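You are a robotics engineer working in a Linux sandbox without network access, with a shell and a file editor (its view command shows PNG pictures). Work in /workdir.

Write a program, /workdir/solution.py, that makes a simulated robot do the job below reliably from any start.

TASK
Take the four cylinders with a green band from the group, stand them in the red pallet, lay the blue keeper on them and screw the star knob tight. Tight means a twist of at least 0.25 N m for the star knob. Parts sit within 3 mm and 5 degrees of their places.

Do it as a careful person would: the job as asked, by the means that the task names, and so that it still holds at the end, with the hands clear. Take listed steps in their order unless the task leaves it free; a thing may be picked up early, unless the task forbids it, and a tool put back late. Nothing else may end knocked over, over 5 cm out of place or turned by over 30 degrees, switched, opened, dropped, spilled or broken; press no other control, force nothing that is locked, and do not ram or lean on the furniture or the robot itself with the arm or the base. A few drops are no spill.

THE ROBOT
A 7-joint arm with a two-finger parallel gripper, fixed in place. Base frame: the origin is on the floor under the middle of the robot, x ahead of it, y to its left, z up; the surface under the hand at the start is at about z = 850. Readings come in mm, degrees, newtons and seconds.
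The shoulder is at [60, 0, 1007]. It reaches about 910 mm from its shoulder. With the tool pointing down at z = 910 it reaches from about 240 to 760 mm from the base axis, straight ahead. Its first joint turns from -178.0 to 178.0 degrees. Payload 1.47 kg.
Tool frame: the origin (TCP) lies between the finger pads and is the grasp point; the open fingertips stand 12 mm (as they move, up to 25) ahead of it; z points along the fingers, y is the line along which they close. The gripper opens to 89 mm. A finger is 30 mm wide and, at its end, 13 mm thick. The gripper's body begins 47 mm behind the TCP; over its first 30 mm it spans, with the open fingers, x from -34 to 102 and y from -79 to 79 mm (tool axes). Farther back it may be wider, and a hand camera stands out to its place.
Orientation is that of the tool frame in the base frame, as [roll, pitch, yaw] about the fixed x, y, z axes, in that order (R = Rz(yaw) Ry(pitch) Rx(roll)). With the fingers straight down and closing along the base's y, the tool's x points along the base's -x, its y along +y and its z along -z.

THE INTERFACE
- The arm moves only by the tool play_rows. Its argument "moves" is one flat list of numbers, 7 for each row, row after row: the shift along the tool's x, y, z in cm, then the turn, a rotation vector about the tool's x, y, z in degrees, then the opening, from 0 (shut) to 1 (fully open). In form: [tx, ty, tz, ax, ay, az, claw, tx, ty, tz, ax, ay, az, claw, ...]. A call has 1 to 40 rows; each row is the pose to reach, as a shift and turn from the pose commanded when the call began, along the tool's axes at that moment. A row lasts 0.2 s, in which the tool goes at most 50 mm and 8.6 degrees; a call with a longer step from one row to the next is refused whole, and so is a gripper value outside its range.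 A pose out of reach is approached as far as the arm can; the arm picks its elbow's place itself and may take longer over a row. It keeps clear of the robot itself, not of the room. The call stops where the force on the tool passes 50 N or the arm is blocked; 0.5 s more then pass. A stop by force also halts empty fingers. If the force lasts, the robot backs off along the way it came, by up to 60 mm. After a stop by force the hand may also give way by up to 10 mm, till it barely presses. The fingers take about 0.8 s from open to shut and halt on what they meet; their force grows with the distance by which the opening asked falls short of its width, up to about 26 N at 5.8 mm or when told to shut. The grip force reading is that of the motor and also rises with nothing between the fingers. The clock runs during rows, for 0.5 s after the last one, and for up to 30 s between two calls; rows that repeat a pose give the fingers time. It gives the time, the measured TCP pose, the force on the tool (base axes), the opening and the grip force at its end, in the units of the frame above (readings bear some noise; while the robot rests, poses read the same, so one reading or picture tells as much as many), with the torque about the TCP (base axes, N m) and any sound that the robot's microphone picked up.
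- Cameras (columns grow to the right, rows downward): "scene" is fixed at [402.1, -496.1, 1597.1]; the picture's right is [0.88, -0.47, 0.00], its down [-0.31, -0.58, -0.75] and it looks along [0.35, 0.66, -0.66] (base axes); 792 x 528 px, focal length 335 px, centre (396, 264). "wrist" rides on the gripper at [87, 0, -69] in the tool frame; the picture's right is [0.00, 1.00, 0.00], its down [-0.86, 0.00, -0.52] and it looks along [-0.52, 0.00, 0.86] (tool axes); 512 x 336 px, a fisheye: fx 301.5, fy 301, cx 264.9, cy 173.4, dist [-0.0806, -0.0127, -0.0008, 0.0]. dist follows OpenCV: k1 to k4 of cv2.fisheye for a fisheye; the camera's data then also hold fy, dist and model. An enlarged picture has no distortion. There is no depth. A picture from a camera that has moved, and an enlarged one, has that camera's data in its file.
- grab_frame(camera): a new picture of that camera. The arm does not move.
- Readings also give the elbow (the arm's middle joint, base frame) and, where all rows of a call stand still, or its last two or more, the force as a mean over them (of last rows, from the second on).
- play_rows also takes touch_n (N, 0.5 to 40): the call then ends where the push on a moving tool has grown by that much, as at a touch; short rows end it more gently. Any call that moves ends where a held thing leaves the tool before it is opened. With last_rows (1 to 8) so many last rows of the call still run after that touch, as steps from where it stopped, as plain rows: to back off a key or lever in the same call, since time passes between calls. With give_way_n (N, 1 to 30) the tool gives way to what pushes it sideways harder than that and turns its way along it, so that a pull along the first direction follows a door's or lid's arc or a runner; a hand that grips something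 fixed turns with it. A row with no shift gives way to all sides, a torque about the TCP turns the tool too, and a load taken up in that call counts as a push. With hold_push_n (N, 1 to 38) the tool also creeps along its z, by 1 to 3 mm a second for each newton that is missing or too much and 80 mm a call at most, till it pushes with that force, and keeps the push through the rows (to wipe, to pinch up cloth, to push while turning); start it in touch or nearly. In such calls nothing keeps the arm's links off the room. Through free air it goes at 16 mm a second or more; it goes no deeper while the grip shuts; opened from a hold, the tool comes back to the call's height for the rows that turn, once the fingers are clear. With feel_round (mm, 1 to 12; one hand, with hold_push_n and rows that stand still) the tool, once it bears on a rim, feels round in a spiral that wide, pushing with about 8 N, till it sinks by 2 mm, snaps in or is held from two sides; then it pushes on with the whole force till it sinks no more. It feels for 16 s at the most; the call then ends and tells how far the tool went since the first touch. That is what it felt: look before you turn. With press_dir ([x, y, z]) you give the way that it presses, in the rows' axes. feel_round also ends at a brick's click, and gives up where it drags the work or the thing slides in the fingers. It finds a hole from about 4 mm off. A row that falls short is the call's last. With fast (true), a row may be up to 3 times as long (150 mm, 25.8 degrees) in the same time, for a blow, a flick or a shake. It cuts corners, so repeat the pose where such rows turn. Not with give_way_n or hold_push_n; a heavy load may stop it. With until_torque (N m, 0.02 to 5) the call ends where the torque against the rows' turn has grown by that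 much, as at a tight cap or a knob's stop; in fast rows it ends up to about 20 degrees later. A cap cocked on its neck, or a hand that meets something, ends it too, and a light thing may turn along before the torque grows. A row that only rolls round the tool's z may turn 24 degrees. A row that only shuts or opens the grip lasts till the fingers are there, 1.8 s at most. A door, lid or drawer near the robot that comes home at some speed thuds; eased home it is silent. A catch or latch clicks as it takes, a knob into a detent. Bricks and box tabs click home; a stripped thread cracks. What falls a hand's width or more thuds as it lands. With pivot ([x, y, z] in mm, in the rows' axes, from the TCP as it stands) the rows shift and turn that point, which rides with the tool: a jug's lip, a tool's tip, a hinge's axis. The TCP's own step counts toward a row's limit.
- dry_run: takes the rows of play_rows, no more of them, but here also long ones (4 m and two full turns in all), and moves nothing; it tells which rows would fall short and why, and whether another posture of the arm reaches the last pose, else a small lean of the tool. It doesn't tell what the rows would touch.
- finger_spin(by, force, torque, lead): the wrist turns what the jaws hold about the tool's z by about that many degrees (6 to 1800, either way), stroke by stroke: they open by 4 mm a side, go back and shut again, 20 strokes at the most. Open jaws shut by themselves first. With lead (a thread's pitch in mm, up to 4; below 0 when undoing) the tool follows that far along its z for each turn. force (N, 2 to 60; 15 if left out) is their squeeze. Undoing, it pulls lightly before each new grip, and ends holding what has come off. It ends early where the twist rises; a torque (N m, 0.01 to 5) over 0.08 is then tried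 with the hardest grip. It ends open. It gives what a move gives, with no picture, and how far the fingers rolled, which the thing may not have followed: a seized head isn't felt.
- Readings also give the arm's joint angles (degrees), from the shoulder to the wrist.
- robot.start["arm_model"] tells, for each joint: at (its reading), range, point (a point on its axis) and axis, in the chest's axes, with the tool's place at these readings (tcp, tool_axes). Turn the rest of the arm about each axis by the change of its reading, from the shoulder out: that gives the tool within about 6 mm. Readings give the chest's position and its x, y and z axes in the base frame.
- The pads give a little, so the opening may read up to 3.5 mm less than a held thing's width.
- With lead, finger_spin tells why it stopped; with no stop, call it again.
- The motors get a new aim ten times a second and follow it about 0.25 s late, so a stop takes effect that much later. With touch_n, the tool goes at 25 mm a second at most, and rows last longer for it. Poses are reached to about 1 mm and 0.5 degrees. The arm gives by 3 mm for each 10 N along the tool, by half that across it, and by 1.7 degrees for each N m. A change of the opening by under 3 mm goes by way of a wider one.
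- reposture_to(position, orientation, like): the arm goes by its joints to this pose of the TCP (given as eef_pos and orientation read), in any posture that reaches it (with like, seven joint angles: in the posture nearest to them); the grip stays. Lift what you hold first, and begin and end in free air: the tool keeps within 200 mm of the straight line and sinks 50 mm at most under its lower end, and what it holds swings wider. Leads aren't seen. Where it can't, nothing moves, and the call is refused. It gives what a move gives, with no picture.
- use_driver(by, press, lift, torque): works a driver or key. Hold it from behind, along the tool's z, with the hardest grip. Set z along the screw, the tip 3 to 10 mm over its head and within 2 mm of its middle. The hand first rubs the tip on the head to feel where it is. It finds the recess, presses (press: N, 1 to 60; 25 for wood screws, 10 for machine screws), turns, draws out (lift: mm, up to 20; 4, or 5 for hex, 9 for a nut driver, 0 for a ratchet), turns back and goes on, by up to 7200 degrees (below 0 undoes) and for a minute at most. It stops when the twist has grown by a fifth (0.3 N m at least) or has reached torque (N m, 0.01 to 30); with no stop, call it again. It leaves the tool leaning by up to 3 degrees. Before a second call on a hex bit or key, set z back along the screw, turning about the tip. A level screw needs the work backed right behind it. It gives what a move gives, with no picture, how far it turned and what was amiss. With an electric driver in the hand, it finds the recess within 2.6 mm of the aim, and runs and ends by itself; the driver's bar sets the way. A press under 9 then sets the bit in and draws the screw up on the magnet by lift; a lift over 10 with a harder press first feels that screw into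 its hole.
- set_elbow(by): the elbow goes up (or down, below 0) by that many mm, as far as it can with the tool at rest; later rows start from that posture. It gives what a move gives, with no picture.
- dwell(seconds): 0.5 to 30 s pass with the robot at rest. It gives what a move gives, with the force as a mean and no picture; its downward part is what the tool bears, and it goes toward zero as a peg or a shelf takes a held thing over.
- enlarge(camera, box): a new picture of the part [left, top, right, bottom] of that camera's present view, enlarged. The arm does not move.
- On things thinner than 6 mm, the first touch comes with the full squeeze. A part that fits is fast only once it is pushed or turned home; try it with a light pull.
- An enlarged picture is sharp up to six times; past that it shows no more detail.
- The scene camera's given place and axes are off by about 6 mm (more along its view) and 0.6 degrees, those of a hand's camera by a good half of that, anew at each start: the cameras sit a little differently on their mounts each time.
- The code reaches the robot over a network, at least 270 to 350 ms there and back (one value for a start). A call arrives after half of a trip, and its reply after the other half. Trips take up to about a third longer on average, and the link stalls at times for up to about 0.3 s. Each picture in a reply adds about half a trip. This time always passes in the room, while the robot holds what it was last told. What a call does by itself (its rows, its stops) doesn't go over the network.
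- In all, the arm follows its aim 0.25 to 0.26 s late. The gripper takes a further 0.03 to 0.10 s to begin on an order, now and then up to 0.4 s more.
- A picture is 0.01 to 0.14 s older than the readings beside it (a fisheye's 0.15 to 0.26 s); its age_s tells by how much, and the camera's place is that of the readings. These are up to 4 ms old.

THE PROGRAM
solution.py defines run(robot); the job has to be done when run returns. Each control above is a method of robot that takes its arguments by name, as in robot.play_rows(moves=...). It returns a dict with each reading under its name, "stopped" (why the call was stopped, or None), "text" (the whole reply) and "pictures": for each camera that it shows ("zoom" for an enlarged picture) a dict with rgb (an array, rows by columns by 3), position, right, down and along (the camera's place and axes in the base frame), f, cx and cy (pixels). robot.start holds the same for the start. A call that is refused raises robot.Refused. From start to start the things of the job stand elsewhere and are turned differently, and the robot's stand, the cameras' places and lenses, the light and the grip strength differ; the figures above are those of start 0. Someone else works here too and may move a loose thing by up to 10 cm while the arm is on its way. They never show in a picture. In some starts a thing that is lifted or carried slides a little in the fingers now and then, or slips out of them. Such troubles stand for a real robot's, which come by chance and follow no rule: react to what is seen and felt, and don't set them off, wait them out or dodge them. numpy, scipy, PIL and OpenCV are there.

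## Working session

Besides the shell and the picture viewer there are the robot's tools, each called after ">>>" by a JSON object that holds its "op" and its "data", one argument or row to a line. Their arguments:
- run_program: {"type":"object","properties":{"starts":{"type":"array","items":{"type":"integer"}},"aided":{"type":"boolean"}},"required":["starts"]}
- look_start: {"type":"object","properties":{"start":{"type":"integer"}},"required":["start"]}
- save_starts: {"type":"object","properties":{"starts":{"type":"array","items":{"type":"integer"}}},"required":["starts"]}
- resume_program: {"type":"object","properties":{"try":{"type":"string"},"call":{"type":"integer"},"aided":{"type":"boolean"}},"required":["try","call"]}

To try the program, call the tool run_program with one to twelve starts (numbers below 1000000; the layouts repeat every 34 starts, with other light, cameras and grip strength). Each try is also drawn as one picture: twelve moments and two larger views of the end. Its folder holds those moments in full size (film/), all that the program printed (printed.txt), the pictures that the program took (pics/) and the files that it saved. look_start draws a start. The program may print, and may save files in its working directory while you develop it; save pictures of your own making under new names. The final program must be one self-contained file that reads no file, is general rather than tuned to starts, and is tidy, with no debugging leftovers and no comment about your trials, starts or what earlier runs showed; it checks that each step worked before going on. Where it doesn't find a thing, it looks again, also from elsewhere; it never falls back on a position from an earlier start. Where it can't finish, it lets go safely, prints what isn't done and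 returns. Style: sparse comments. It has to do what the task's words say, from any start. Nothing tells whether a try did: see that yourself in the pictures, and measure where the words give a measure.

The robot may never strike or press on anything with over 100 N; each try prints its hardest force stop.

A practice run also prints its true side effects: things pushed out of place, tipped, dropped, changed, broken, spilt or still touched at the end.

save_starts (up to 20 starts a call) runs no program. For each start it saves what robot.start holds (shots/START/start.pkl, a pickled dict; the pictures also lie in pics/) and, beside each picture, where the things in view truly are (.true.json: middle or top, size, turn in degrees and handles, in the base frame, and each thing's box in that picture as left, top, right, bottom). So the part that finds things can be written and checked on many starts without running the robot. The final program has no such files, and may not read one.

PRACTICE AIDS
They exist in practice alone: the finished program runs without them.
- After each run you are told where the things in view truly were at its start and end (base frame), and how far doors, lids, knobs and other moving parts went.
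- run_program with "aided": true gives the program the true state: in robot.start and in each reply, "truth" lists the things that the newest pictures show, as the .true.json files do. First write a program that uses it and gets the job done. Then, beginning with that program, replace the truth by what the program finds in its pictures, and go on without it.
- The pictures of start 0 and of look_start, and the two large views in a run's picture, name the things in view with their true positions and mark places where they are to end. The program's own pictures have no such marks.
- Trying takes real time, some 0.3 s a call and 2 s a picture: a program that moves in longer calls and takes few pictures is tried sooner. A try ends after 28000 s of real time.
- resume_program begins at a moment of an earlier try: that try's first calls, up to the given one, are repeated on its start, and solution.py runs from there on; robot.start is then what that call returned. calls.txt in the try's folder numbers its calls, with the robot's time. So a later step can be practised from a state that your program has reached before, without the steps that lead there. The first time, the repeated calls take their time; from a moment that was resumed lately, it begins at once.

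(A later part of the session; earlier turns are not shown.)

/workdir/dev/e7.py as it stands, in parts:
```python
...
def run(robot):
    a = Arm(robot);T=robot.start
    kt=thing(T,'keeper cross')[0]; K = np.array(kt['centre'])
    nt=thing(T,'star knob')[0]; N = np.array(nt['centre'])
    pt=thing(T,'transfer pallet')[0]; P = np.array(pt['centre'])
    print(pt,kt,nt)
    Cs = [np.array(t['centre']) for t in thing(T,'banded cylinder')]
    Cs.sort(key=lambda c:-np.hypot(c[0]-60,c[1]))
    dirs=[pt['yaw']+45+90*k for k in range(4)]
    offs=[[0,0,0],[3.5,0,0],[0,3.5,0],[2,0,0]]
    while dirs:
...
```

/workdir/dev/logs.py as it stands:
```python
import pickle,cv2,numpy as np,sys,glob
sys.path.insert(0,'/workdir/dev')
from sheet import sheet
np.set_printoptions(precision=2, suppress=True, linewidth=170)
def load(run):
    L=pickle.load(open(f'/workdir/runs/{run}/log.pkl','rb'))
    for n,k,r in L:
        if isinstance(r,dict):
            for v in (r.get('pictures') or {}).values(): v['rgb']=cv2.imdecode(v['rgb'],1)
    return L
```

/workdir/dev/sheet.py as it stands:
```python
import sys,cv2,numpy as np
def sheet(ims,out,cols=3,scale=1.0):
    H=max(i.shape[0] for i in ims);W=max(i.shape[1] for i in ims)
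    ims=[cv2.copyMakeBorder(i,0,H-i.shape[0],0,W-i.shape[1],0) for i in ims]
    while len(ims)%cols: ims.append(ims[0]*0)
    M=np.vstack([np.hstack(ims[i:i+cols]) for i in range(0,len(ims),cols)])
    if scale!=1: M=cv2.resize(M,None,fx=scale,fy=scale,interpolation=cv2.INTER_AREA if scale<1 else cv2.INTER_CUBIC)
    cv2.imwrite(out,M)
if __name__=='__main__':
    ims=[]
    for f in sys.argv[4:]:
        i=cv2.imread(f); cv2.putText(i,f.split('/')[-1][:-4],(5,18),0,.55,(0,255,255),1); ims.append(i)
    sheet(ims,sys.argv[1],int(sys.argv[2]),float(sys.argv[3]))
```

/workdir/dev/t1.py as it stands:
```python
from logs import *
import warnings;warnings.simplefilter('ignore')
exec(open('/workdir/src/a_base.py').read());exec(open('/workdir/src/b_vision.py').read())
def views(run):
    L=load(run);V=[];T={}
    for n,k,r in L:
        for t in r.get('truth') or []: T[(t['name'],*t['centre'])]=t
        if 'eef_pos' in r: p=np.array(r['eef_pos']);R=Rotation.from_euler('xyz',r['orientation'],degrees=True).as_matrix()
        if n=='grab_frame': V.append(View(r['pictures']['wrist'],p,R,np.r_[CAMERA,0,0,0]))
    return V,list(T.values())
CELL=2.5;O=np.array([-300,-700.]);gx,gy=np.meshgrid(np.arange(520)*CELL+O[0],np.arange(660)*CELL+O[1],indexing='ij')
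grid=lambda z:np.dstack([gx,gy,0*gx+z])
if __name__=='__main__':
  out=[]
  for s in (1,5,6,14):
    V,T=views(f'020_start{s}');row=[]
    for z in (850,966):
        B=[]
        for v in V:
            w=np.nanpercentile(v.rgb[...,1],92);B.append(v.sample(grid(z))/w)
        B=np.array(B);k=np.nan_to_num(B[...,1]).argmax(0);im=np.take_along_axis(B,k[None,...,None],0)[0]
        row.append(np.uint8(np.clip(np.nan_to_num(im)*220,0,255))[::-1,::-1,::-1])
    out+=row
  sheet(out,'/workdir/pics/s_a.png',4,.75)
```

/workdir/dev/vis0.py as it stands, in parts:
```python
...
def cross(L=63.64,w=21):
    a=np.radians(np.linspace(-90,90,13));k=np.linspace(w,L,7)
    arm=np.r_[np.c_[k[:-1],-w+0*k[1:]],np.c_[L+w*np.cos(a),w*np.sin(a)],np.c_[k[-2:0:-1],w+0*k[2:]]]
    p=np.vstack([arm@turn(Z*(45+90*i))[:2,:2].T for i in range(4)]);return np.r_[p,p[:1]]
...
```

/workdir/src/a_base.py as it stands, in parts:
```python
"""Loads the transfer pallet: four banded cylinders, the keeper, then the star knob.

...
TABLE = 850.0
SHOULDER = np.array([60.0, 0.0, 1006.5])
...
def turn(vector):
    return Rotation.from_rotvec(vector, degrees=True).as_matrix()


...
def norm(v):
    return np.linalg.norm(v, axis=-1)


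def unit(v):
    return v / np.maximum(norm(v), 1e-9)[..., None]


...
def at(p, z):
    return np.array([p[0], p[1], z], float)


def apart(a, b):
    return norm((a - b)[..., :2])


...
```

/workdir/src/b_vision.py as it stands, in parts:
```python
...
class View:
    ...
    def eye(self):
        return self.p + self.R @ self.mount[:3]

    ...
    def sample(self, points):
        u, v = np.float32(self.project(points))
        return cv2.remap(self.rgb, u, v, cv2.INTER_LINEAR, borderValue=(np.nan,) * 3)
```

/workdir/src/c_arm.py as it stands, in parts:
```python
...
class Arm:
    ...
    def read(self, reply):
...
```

View /workdir/pics/s_a.png

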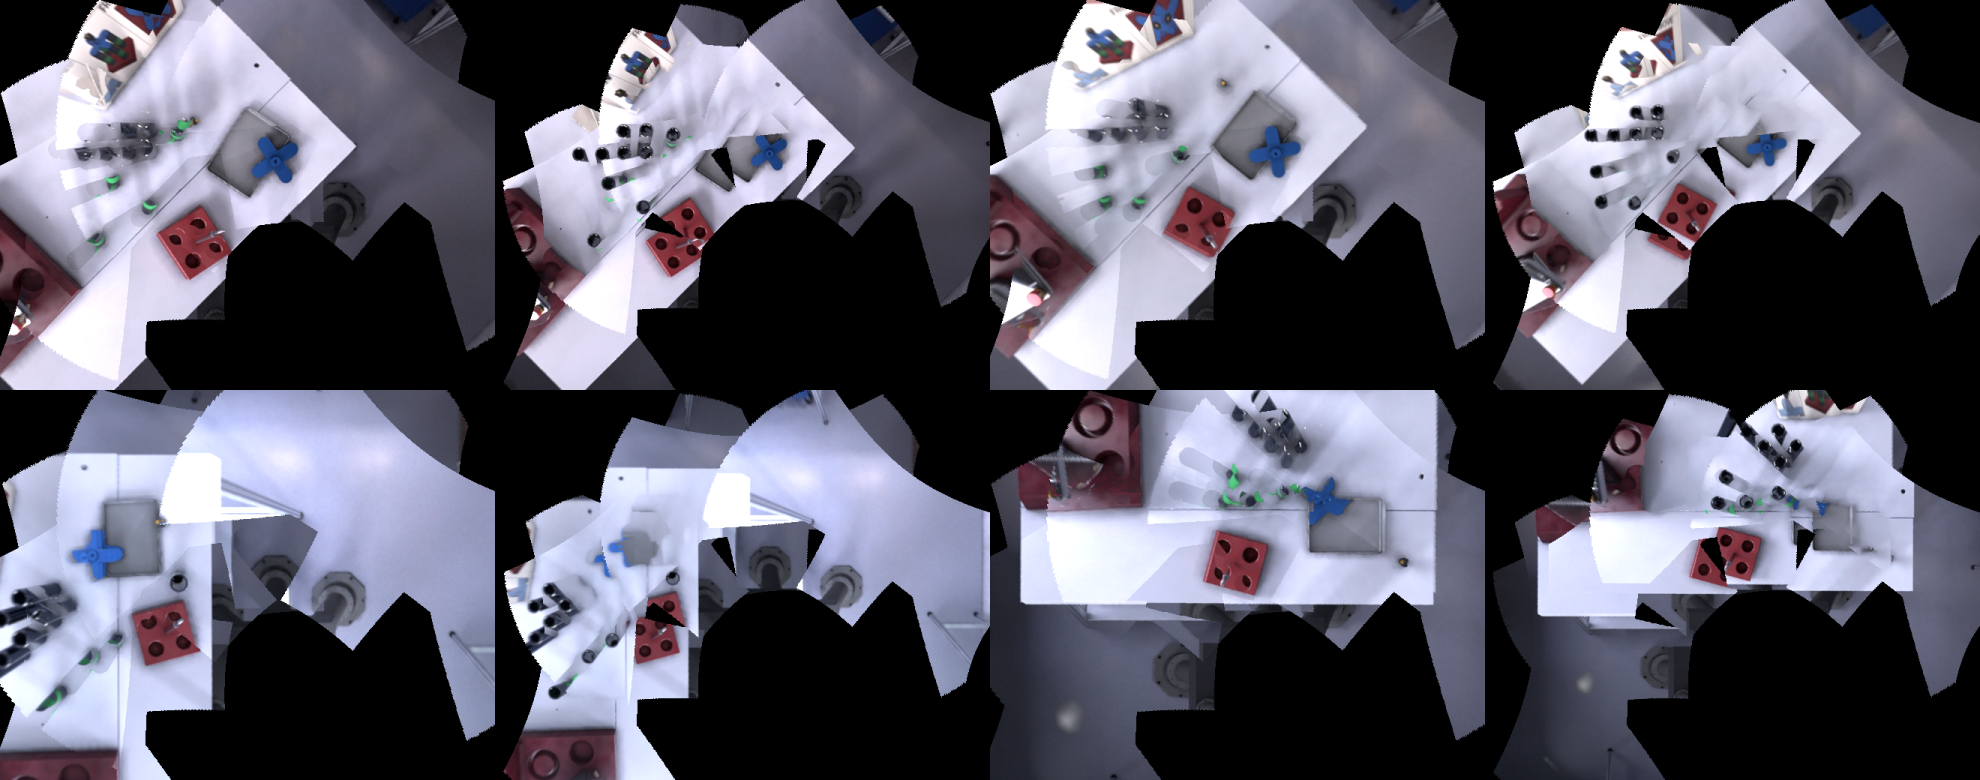

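```bash
cd /workdir; cat >> src/b_vision.py <<'E'


def tint(rgb, colour):
    """Rises by about 1 on entering a patch of that colour."""
    r, g, b = np.moveaxis(rgb, -1, 0)
    total = r + g + b + 25
    if colour == "dark":
        return -np.log(total) / 0.45
    excess, scale = {"red": (r - g, 0.14), "green": (g - np.maximum(r, b), 0.1),
                     "blue": (b - r - 0.13 * total, 0.16), "brass": (np.minimum(r, g) - b, 0.12)}[colour]
    return np.clip(excess / total / scale, 0, 1.5)


def find_edges(view, edge, colour, reach):
    """Searches across a model edge; gives the directions, how far off it lies, found, and in view."""
    points, along, outward = edge
    rays = points - view.eye
    across = unit(np.cross(along, rays))
    across *= np.sign((across * outward).sum(1))[:, None]
    step = max(0.7 * norm(rays).mean() / view.picture["f"], reach / 12, 0.15)
    count = int(reach / step) + 7
    offsets = np.arange(-count, count + 1) * step
    rgb = view.sample(points[:, None] + offsets[:, None] * across[:, None])
    in_view = np.isfinite(rgb).all((1, 2))
    rgb = np.nan_to_num(rgb)
    inside = tint(rgb, colour)
    inside = (inside[:, 1:] + inside[:, :-1]) / 2
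    drop = inside[:, :-5] - inside[:, 5:]
    best = (np.minimum(drop, 1.3) * (1 - 0.3 * abs(offsets[3:-3]) / offsets[-1]))[:, 2:-2].argmax(1) + 2
    rows, near = np.arange(len(points)), best[:, None] + np.arange(-2, 8)
    weights = norm(np.diff(rgb, axis=1))[rows[:, None], near] ** 2 + 1e-6
    off = (weights * (offsets[near] + step / 2)).sum(1) / weights.sum(1)
    return across, off, in_view & (drop[rows, best] > 0.6), in_view


# An edge is an array of three rows: its points, their tangents and their outward directions.

def circle(radius, count=36, centre=(0, 0)):
    angle = np.linspace(0, 2 * np.pi, count + 1)
    return np.c_[centre[0] + radius * np.cos(angle), centre[1] + radius * np.sin(angle), 0 * angle]


def fourfold(quarter):
    return np.vstack([quarter @ turn(Z * 90 * i).T for i in range(4)] + [quarter[:1]])


def rim(polygon, z):
    along = unit(np.diff(polygon, axis=0))
    return np.array([(polygon[1:] + polygon[:-1]) / 2 + z * Z, along, np.cross(along, Z)])


def facing(edge, eye):
    return (unit(eye - edge[0]) * edge[2]).sum(1)


def prism(polygon, z0, z1, eye):
    """The two ends' share of an upright prism's silhouette."""
    edge = rim(polygon, 0)
    upper = (facing(edge, eye) > 0) != (eye[2] > (z0 + z1) / 2)
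    edge[0, :, 2] = np.where(upper, z1, z0)
    edge[2, :, 2] = np.where(upper, 1, -1)
    return edge


def flanks(radius, z0, z1, eye, count=4):
    """The two straight lines of a drum's silhouette."""
    half = np.arccos(radius / max(norm(eye[:2]), radius))
    angle = np.arctan2(eye[1], eye[0]) + np.repeat([-half, half], count)
    outward = np.c_[np.cos(angle), np.sin(angle), 0 * angle]
    heights = np.tile(np.linspace(z0, z1, count + 2)[1:-1], 2)
    return np.array([radius * outward + heights[:, None] * Z, 0 * outward + Z, outward])


def drum(radius, z0, z1):
    rings = np.vstack([circle(r, 8 + int(r / 2)) for r in np.arange(radius, 0, -20)])
    return np.vstack([rings + z * Z for z in np.linspace(z0, z1, 2 + int((z1 - z0) / 25))])


# ---------------------------------------------------------------- parts

class Part:
    """A thing with a pose (t, R), found by fitting its edges to pictures."""

    def __init__(self, t, R=np.eye(3)):
        self.t, self.R, self.support = np.array(t, float), R, np.zeros(1)

    @property
    def seen(self):
        return self.support.max() > 0.55

    def solids(self):
        return [points @ self.R.T + self.t for points in self.SOLIDS]

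    def fitted(self, views, spread, reaches=(8, 5, 3, 2, 1.5), axes=np.eye(3), mount_spread=(1e-3,) * 6):
        """A copy moved onto the edges in the views; its support is the share matched in each.

        The spreads tell how far the pose (along and about axes) and the camera's mount may
        change. Every view may also be shifted a little, as the arm's readings are noisy.
        """
        part = type(self)(self.t, self.R)
        noise = [(0.002 * norm(v.eye - self.t) if len(views) > 1 else 1e-3) for v in views]
        prior = np.r_[spread, mount_spread, np.repeat(noise, 3)] ** -2.0
        state = np.zeros(len(prior))
        for reach in reaches:
            slopes, errors, owners, in_view = [], [], [], np.zeros(len(views))
            for i, view in enumerate(views):
                own = slice(12 + 3 * i, 15 + 3 * i)
                for colour, edge in self.edges(part.R.T @ (view.eye - part.t)):
                    if not edge.size:
                        continue
                    edge = edge @ part.R.T
                    edge[0] += part.t - state[own]
                    across, off, found, visible = find_edges(view, edge, colour, reach)
                    slope = np.zeros((len(off), len(state)))
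                    slope[:, :12] = np.c_[
                        across @ axes, np.radians(np.cross(edge[0] - part.t, across)) @ axes,
                        -across @ view.R, np.radians(np.cross(across, edge[0] - view.eye)) @ view.R]
                    slope[:, own] = -across
                    slopes.append(slope[found])
                    errors.append(off[found])
                    owners += [i] * found.sum()
                    in_view[i] += visible.sum()
            slopes, errors, change = np.vstack(slopes), np.concatenate(errors), 0 * state
            for width in (1, 0.5, 0.25, 0.15, 0.15):
                weights = (0.3 * reach * (1 + ((errors - slopes @ change) / (width * reach)) ** 2)) ** -2
                change = np.linalg.solve(slopes.T @ (slopes * weights[:, None]) + np.diag(prior),
                                         slopes.T @ (weights * errors) - prior * state)
            state += change
            part.t, part.R = part.t + axes @ change[:3], turn(axes @ change[3:6]) @ part.R
            views[0].mount += change[6:12]
        matched = np.bincount(np.int64(owners), abs(errors - slopes @ change) < 0.8, len(views))
        part.support = matched / np.maximum(in_view, 30)
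        return part


class Pallet(Part):
    """Origin: the middle of its underside."""
    NAME, SIZE = "pallet", 150
    TOP, FLOOR, STUD = 27.0, 12.0, 172.0
    OUTLINE = fourfold(np.array([[x, -89.8, 0] for x in np.linspace(-89.8, 89.8, 15)[:-1]]))
    POCKETS = fourfold(np.array([[45.0, 45.0, 0]]))[:4]
    SOLIDS = [np.vstack([OUTLINE, OUTLINE + TOP * Z]), drum(8, 0, STUD)]

    def edges(self, eye):
        sides = rim(self.OUTLINE, self.TOP)
        holes = np.hstack([rim(circle(24.55, 24, pocket), self.TOP) for pocket in self.POCKETS])
        return [("red", sides[:, facing(sides, eye) < 0]), ("dark", holes[:, facing(holes, eye) > 0.15])]

    @classmethod
    def rests(cls, place):
        yield [cls(at(place, TABLE), turn(Z * yaw)) for yaw in range(0, 90, 15)], (9, 9, 0.1, 0.01, 0.01, 9)


class Cylinder(Part):
    """Origin: its middle; both ends are alike."""
    NAME, SIZE = "banded cylinder", 95
    RADIUS, HALF, BAND = 23.5, 59.0, 12.55
    WIDTH, HOLD, DEPTH = 47, 28.0, 3.0
    SOLIDS = [drum(RADIUS, -HALF, HALF)]

    def edges(self, eye):
        ring = circle(self.RADIUS, 40)
        borders = np.hstack([rim(ring, z) for z in (-self.BAND, self.BAND)])
        borders = borders[:, facing(borders, eye) > 0.03]
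        borders[2] = borders[0] * Z / self.BAND
        return [("green", np.hstack([borders, flanks(self.RADIUS, -self.BAND, self.BAND, eye)])),
                ("dark", prism(circle(self.RADIUS, 20), -self.HALF, self.HALF, eye))]

    @classmethod
    def rests(cls, place):
        yield [cls(at(place, TABLE + cls.HALF))], (12, 12, 3, 1, 1, 0.01)
        yield [cls(at(place, TABLE + cls.RADIUS), turn(Z * yaw) @ turn(Y * 90))
               for yaw in range(0, 180, 20)], (12, 12, 6, 4, 4, 15)


class Keeper(Part):
    """Origin: under its middle, level with the ends of its spigots."""
    NAME, SIZE = "keeper", 115
    WIDTH, HOLD, DEPTH = 32, 32.0, 13.0
    SEAT, PLATE, TOP = 118.0, 19.0, 40.0
    ARM = np.vstack([[[x, -20.9, 0] for x in np.linspace(20.9, 63.1, 7)[:-1]],
                     circle(20.9, 24)[:13] @ turn(-Z * 90).T + 63.1 * X,
                     [[x, 20.9, 0] for x in np.linspace(63.1, 20.9, 7)[1:-1]]])
    OUTLINE = fourfold(ARM @ turn(Z * 45).T)
    SOLIDS = [drum(84, 0, PLATE), drum(16, 0, TOP)]

    def edges(self, eye):
        return [("blue", prism(self.OUTLINE, 13, self.PLATE, eye))]

    @classmethod
    def rests(cls, place):
        yield [cls(at(place, TABLE + 3), turn(Z * yaw)) for yaw in range(0, 90, 15)], (9, 9, 5, 4, 4, 9)


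class Knob(Part):
    """Origin: the mouth of its bore; a lobe points along x."""
    NAME, SIZE = "star knob", 55
    WIDTH, HOLD, DEPTH = 42, 23.5, 13.5
    BOSS, UNDER, UPPER, TOP = 9.9, 17.6, 29.1, 30.5
    OUTLINE = circle(1, 72) * (18.9 + 2.43 * np.cos(np.linspace(0, 12 * np.pi, 73)))[:, None]
    SOLIDS = [drum(21, UNDER, TOP), drum(BOSS, 0, UNDER)]

    def edges(self, eye):
        star = prism(self.OUTLINE, self.UNDER, self.UPPER, eye)
        boss = np.hstack([prism(circle(self.BOSS, 24), 0, self.UNDER, eye), flanks(self.BOSS, 0, self.UNDER, eye)])
        points = boss[0]
        crossing = points + (eye - points) * ((self.UNDER - points[:, 2]) / (eye[2] - points[:, 2]))[:, None]
        boss = boss[:, (points[:, 2] < self.UNDER - 1) & (norm(crossing[:, :2]) > 21.4)]
        dot = rim(circle(5.9, 24), self.TOP)
        return [("dark", np.hstack([star, boss])), ("brass", dot[:, unit(eye - dot[0])[:, 2] > 0.3])]

    @classmethod
    def rests(cls, place):
        def resting(R):
            low = (np.vstack(cls.SOLIDS) @ R.T)[:, 2].min()
            return cls(at(place - R[:, 2] * 20, TABLE + 1 - low), R)
        for tilt in (0, 180):
            yield [resting(turn(Z * yaw) @ turn(X * tilt)) for yaw in (0, 20, 40)], (6, 6, 4, 4, 4, 15)
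        for tilt in (60, 90):
            yield [resting(turn(Z * yaw) @ turn(X * tilt)) for yaw in range(0, 360, 30)], (6, 6, 3, 12, 12, 15)
E
cat > src/b_world.py <<'E'


# ---------------------------------------------------------------- maps of the table

CELL = 2.5
GRID = np.moveaxis(np.mgrid[-400:1000:CELL, -850:950:CELL, 0:1][..., 0], 0, -1)
RADII = apart(GRID, SHOULDER)
MARGINS = (3, 7, 12, 20)


def cells(points):
    index = np.rint((points[..., :2] - GRID[0, 0, :2]) / CELL).astype(np.int32)
    return np.clip(index, 0, np.array(RADII.shape, np.int32) - 1)


def lookup(layer, points):
    index = cells(points)
    return layer[index[..., 0], index[..., 1]]


def footprint(points):
    return cv2.fillConvexPoly(np.zeros(RADII.shape, np.uint8), cv2.convexHull(cells(points))[..., ::-1], 1)


def disc(outer, inner=-1.0, size=None):
    count = int((size or outer) / CELL)
    r = CELL * np.hypot(*np.mgrid[-count:count + 1, -count:count + 1])
    return np.uint8((r > inner) & (r <= outer))


def peaks(layer, inside, around, least):
    """Places where a disc or ring (outer radius first) stands out from a ring round it, best first."""
    a, b = disc(*inside, size=around[0]), disc(*around)
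    score = cv2.filter2D(np.float32(layer), -1, a / a.sum() - b / b.sum())
    found = (score > least) & (score == cv2.dilate(score, disc(max(inside[0], 25)))) & (abs(RADII - 550) < 330)
    return list(GRID[found][np.argsort(-score[found])])


class Survey:
    """What several pictures from above show when they are laid onto level planes."""

    def __init__(self, views):
        low, middle, high = (np.array([v.sample(GRID + (TABLE + z) * Z) for v in views]) for z in (24, 54, 116))
        white = np.array([np.nanpercentile(layer[RADII < 800], 85, axis=0) for layer in low])[:, None, None]

        def share(planes, colour):
            values = tint(planes, colour)
            return np.nansum(values, 0) / np.maximum(np.isfinite(values).sum(0), 1)

        def lightest(planes):
            return np.nan_to_num(np.fmax.reduce((planes / white).max(-1)), nan=1).clip(0, 1)

        self.standing = peaks(-lightest(high), (22, 17), (32, 26), 0.2)
        dark = [p for p in peaks(-lightest(low), (16,), (32, 25), 0.2)
                if all(apart(p, other) > 35 for other in self.standing)]
        self.places = {Pallet: peaks(share(low, "red"), (90,), (160, 130), 0.35),
                       Cylinder: peaks(share(middle, "green"), (24,), (60, 45), 0.06),
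                       Keeper: peaks(share(low, "blue"), (50,), (110, 90), 0.3),
                       Knob: peaks(share(low, "brass") * (1 - lightest(low)), (8,), (22, 14), 0.04) + dark}
        plain = cv2.medianBlur(np.float32(np.nan_to_num(np.fmax.reduce((low / white).min(-1)))), 5) > 0.72
        self.bare = np.uint8(plain)
        warm = np.fmin.reduce((low / white)[..., 0] / (low / white + 0.02)[..., 2]) > 1.12
        self.clutter = cv2.morphologyEx(np.uint8(warm), cv2.MORPH_OPEN, disc(15))
E
cat > dev/t2.py <<'E'
from t1 import *
import time
exec(open('/workdir/src/b_world.py').read())
out=[]
names={Pallet:'transfer pallet',Cylinder:'banded cylinder',Keeper:'keeper cross',Knob:'star knob'}
for s in (1,3,5,6,7,14,16,21,28,31):
    V,T=views(f'020_start{s}');t0=time.time();S=Survey(V);msg=f'{s} {time.time()-t0:.1f}s '
    def rep(ps,tr):
        tr=np.array([t['centre'] for t in tr]);D=apart(np.array(ps).reshape(-1,1,3),tr[None])
        return '['+' '.join(f'{d:.0f}' if d<35 else 'x' for d in D.min(1))+f'] miss {(D.min(0,initial=99)>35).sum()} | '
    for k,n in names.items(): msg+=k.__name__[:3]+rep(S.places[k],[t for t in T if t['name']==n])
    print(msg+rep(S.standing,[t for t in T if 'cyl' in t['name']]))
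    im=np.dstack([S.bare*200,S.bare*200,S.bare*200+S.clutter*55+(1-S.bare)*S.clutter*150]).astype(np.uint8)
    for p in S.standing: cv2.circle(im,tuple(map(int,cells(p)[::-1])),9,(0,255,0),2)
    for p in S.places[Knob]: cv2.circle(im,tuple(map(int,cells(p)[::-1])),5,(255,0,0),2)
    out.append(im[::-1,::-1])
sheet(out,'/workdir/pics/s_a.png',5,.5)
E
cd dev; python t2.py
```

```text
1 3.1s Pal[5 x] miss 0 | Cyl[7 2 2 4] miss 0 | Kee[6] miss 0 | Kno[x 4 x x x x x x x x x x x x x x x 3 x x x x x x x x x x x x x x x x x x x x x x x x x x x x] miss 0 | [1 x 2 3 3 2 2 x 1 x x 2 x 7 x x x x x x x x x x x x x x x x x x x x x x x x x x x x x] miss 0 | 
3 3.1s Pal[4 x] miss 0 | Cyl[9 10 20] miss 1 | Kee[4] miss 0 | Kno[2 x x x x x 3 x x x x x x x x x x x x x x x x x x x x x x x x] miss 0 | [x x 3 4 2 5 3 x 5 x x x x x x 11 x x x x x x x] miss 0 | 
5 2.9s Pal[4 x] miss 0 | Cyl[13 13 7 5] miss 0 | Kee[3] miss 0 | Kno[x x 4 x x x x x x x 6 x x x x x x x x x x x x x x x x x] miss 0 | [9 4 6 x 8 4 14 10 x x x x 12 x x x x x x x x x x x x x x x x 0] miss 0 | 
6 2.8s Pal[3 x] miss 0 | Cyl[7 11 17] miss 1 | Kee[3] miss 0 | Kno[4 x x x x x x x x x x x x x x x x x x 4 x x x] miss 0 | [1 2 x 4 4 x x x x x x x x x x x x x x x x x x x x x x x x x x x] miss 0 | 
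7 2.8s Pal[5 x] miss 0 | Cyl[7 5 5 8 x] miss 0 | Kee[6] miss 0 | Kno[4 x x x x x x x x x x x x x x x x x x x x x x x x x x x x x x] miss 0 | [x 5 x 5 x 4 4 x 3 x 8 x x x x x 5 x x x x x x x x x x x x x x x x x x x] miss 0 | 
14 2.7s Pal[3 x] miss 0 | Cyl[4 5 5 6] miss 0 | Kee[6] miss 0 | Kno[9 x x 7 x x x x x x x x x x x x x x x x x x x x x x x x x] miss 0 | [5 6 x x 5 x x x x x x x 4 x x 14 x x x x x x x x x x x x x x x x x x x x x x x 6 x x x] miss 0 | 
16 2.9s Pal[4 x] miss 0 | Cyl[13 4] miss 2 | Kee[6] miss 0 | Kno[8 x x x x 5 x x x x x x x x x x x x x x x x x x x x x x x x x x x x x x x x x x x x x x x x x x x] miss 0 | [2 6 6 6 5 5 x x 6 x x x x x x 10 x x x 7 x x x x x x x x x x x x x] miss 0 | 
21 2.6s Pal[1 x] miss 0 | Cyl[2 4 2 7] miss 0 | Kee[3] miss 0 | Kno[11 x x x x x x x x x x x x x x x x x x x x x x x x x x x 3 x x x x] miss 0 | [0 x 2 4 x 2 1 x x x x 5 x x x x x x x x x 3 x x x x x x x x x x x x x x x x x] miss 0 | 
28 3.1s Pal[2] miss 0 | Cyl[8 15 23 12] miss 0 | Kee[2] miss 0 | Kno[2 x x x x x x x x x x x x x x x x x x x x x x x x x x x 2 x x] miss 0 | [x 5 3 x x 3 x x x x x 10 x x x x x x x x x x x 13 x x x x x x x x x x] miss 0 | 
31 3.0s Pal[4 x] miss 0 | Cyl[2 3 4 3] miss 0 | Kee[7] miss 0 | Kno[x 10 x x x x x x x 4 x x x x x x x x x x x x x] miss 0 | [7 5 4 3 4 4 x 6 x x 2 2 x x x 10 x x x x x x x x x x x x x x] miss 0 | 
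```

View /workdir/pics/s_a.png

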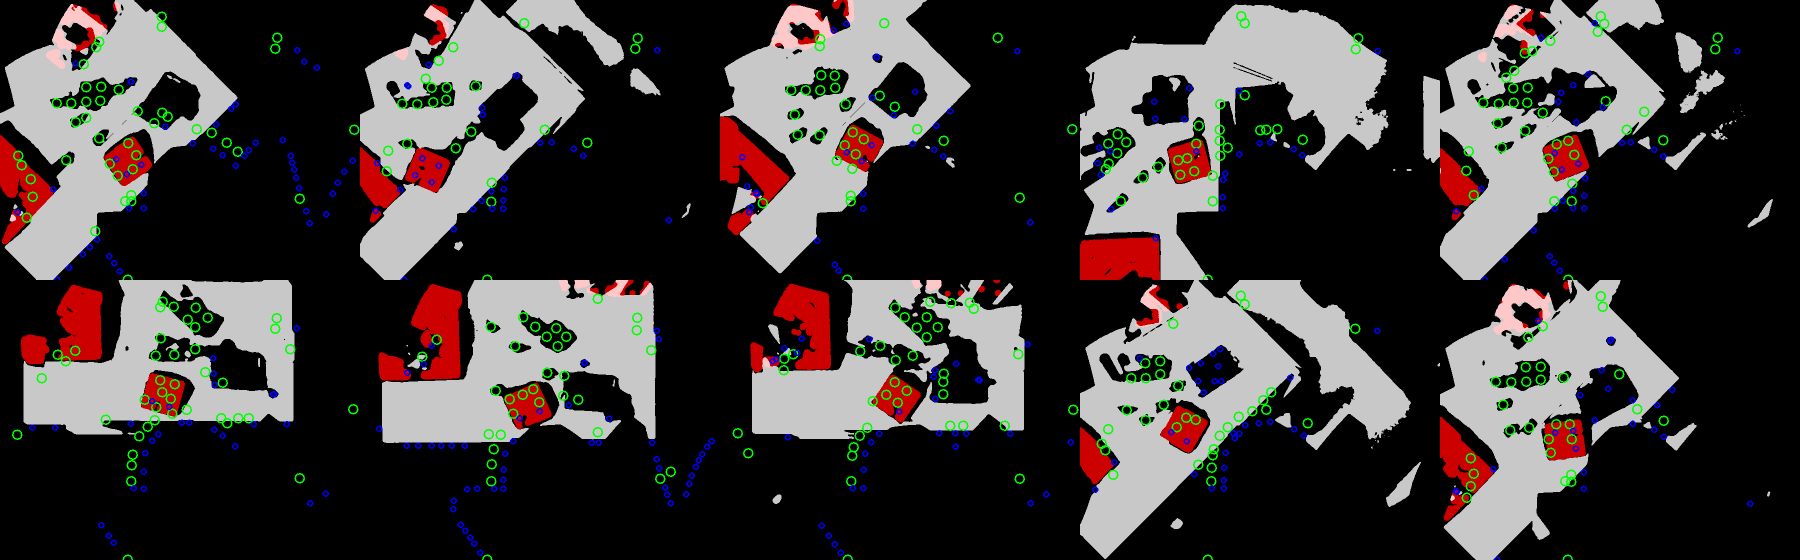

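```bash
cd /workdir; python - <<'E'
s=open('src/b_world.py').read()
i=s.index('def disc(')
s=s[:i]+'''def disc(outer, inner=-1.0):
    count = int(outer / CELL)
    r = CELL * np.hypot(*np.mgrid[-count:count + 1, -count:count + 1])
    return np.uint8((r > inner) & (r <= outer))


def blurred(layer, outer, inner=-1.0):
    kernel = disc(outer, inner)
    return cv2.filter2D(np.float32(layer), -1, kernel / kernel.sum())


def peaks(score, least, spacing=35):
    """The places of a map's maxima, best first."""
    found = (score > least) & (score == cv2.dilate(score, disc(spacing)))
    return list(GRID[found][np.argsort(-score[found])])


class Survey:
    """What several pictures from above show when they are laid onto level planes."""

    def __init__(self, views):
        low, middle, high = (np.array([v.sample(GRID + (TABLE + z) * Z) for v in views]) for z in (24, 54, 116))
        white = np.array([np.nanpercentile(plane[RADII < 800], 85, axis=0) for plane in low])[:, None, None]

        def patch(planes, colour, inside, around):
            values = tint(planes, colour)
            mean = np.nansum(values, 0) / np.maximum(np.isfinite(values).sum(0), 1)
            return blurred(mean, inside) - blurred(mean, 1.3 * around, around)

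        def lightest(planes):
            return np.nan_to_num(np.fmax.reduce((planes / white).max(-1)), nan=0.5).clip(0, 1)

        self.bare = cv2.medianBlur(np.uint8(np.fmax.reduce((low / white).min(-1)) > 0.72), 5)
        _, labels, sizes, _ = cv2.connectedComponentsWithStats(cv2.erode(self.bare, disc(8)))
        table = footprint(GRID[labels == 1 + sizes[1:, -1].argmax()]) * (abs(RADII - 550) < 330)
        warm = np.fmin.reduce((low / white)[..., 0] / (low / white + 0.02)[..., 2]) > 1.12
        self.clutter = cv2.morphologyEx(np.uint8(warm), cv2.MORPH_OPEN, disc(15))

        feet, tops = lightest(low), lightest(high)
        rings = blurred(tops, 22, 17)
        upright = table * (rings < 0.5) * (blurred(feet, 22) < 0.6) * (blurred(self.clutter, 35) < 0.3)
        self.standing = peaks((blurred(tops, 32, 26) - rings) * upright, 0.17)
        knobs = blurred(feet, 31, 25) - blurred(feet, 17, 8) + 3 * patch(low, "brass", 7, 15)
        self.places = {
            Pallet: peaks(patch(low, "red", 90, 130) * table, 0.35, 90),
            Cylinder: peaks(patch(middle, "green", 24, 45) * table, 0.03),
            Keeper: peaks(patch(low, "blue", 50, 90) * table, 0.3, 90),
            Knob: [p for p in peaks(np.float32(knobs * table * (blurred(self.clutter, 35) < 0.5)), 0.2)
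                   if all(apart(p, other) > 30 for other in self.standing)]}
'''
open('src/b_world.py','w').write(s)
E
cd dev; python t2.py
```

```text
1 2.5s Pal[2 x] miss 0 | Cyl[7 2 1 4 x x] miss 0 | Kee[6] miss 0 | Kno[4 x x x x x x x] miss 0 | [1 x 3 3 2 2 1 8 7 x x x x x] miss 1 | 
3 2.1s Pal[4 x] miss 0 | Cyl[15 10 20 x] miss 1 | Kee[4] miss 0 | Kno[2 x x x x x x x x x] miss 0 | [x x 3 4 2 x 5 3 11 x x] miss 1 | 
5 2.1s Pal[4 x x] miss 0 | Cyl[13 13 7 5 x] miss 0 | Kee[3] miss 0 | Kno[4 x x x x x x x x x x] miss 0 | [9 4 6 x 8 4 14 10 12 x x 0 x] miss 0 | 
6 2.3s Pal[3 x] miss 0 | Cyl[7 11 15 x] miss 1 | Kee[3] miss 0 | Kno[4 x x x x x x x x x x x x x x x x x x] miss 0 | [1 2 x 4 4 x x x x x x x] miss 0 | 
7 2.1s Pal[5 x] miss 0 | Cyl[7 5 5 10 x] miss 0 | Kee[6] miss 0 | Kno[4 x x x x x x x x x x x] miss 0 | [x 5 x 5 x 4 4 8 5 x x x x] miss 1 | 
14 2.1s Pal[3 x] miss 0 | Cyl[4 5 6 3] miss 0 | Kee[6] miss 0 | Kno[7 x x x x x x x x x x x x x] miss 0 | [5 x x 5 x 4 x 14 22 x 6] miss 0 | 
16 2.1s Pal[4 x x x] miss 0 | Cyl[13 4] miss 2 | Kee[6] miss 0 | Kno[6 x x x x x x x x x] miss 0 | [6 6 6 5 5 8 10 7 13 x] miss 0 | 
21 2.1s Pal[4 x x] miss 0 | Cyl[23 30] miss 2 | Kee[] miss 1 | Kno[x x] miss 1 | [] miss 7 | 
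28 2.2s Pal[2 x] miss 0 | Cyl[11 15 21 12 x] miss 0 | Kee[2] miss 0 | Kno[2 x x x x x x x x x x x x x x x x] miss 0 | [x x 5 3 x x 3 x x x] miss 2 | 
31 2.3s Pal[4 x] miss 0 | Cyl[2 3 4 x 3] miss 0 | Kee[7] miss 0 | Kno[x 9 x x x x x x x x] miss 0 | [7 5 4 3 4 4 2 2 10 x x x] miss 1 | 
```

View /workdir/pics/s_a.png

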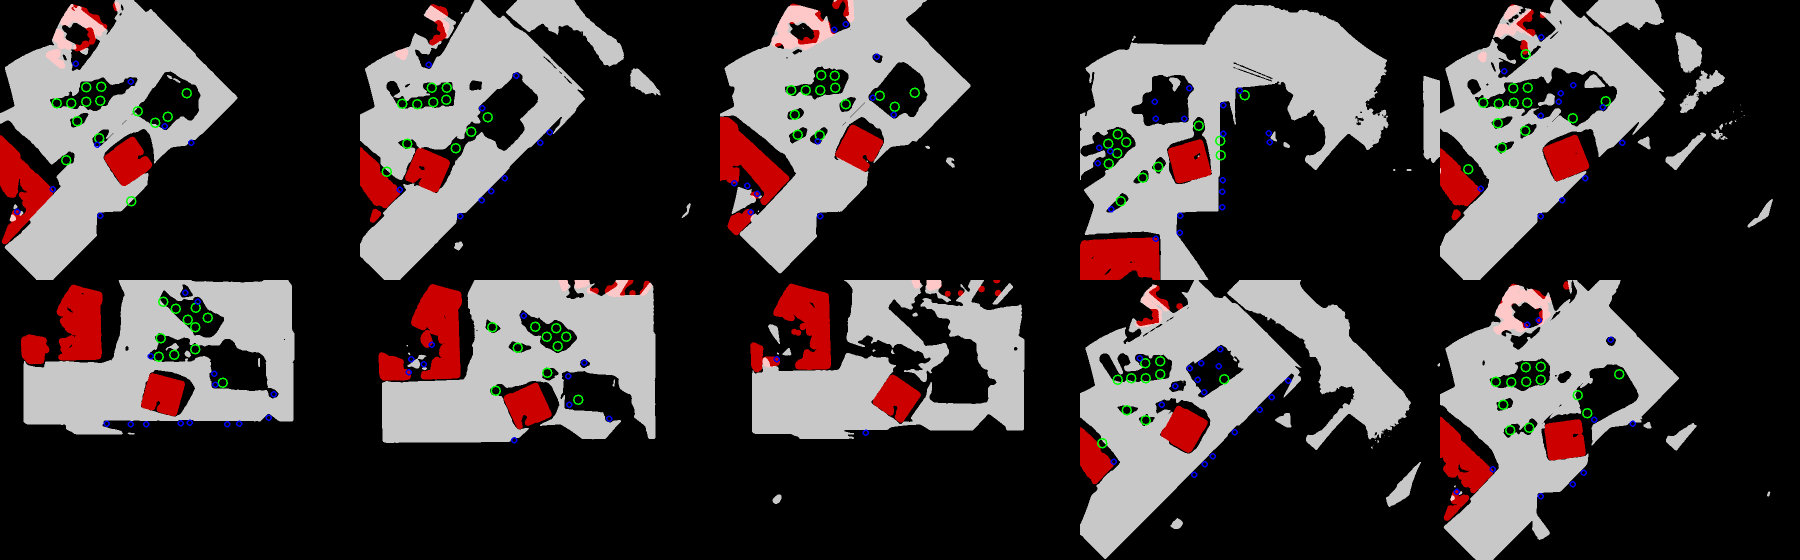

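```bash
cd /workdir; python - <<'E'
import cv2,sys
sys.path.insert(0,'dev')
from sheet import sheet
sheet([cv2.imread(f'shots/{i}/pics/000_scene.png') for i in (8,11,13,16)],'pics/s_a.png',2,.9)
E
```

```text
(no output)
```

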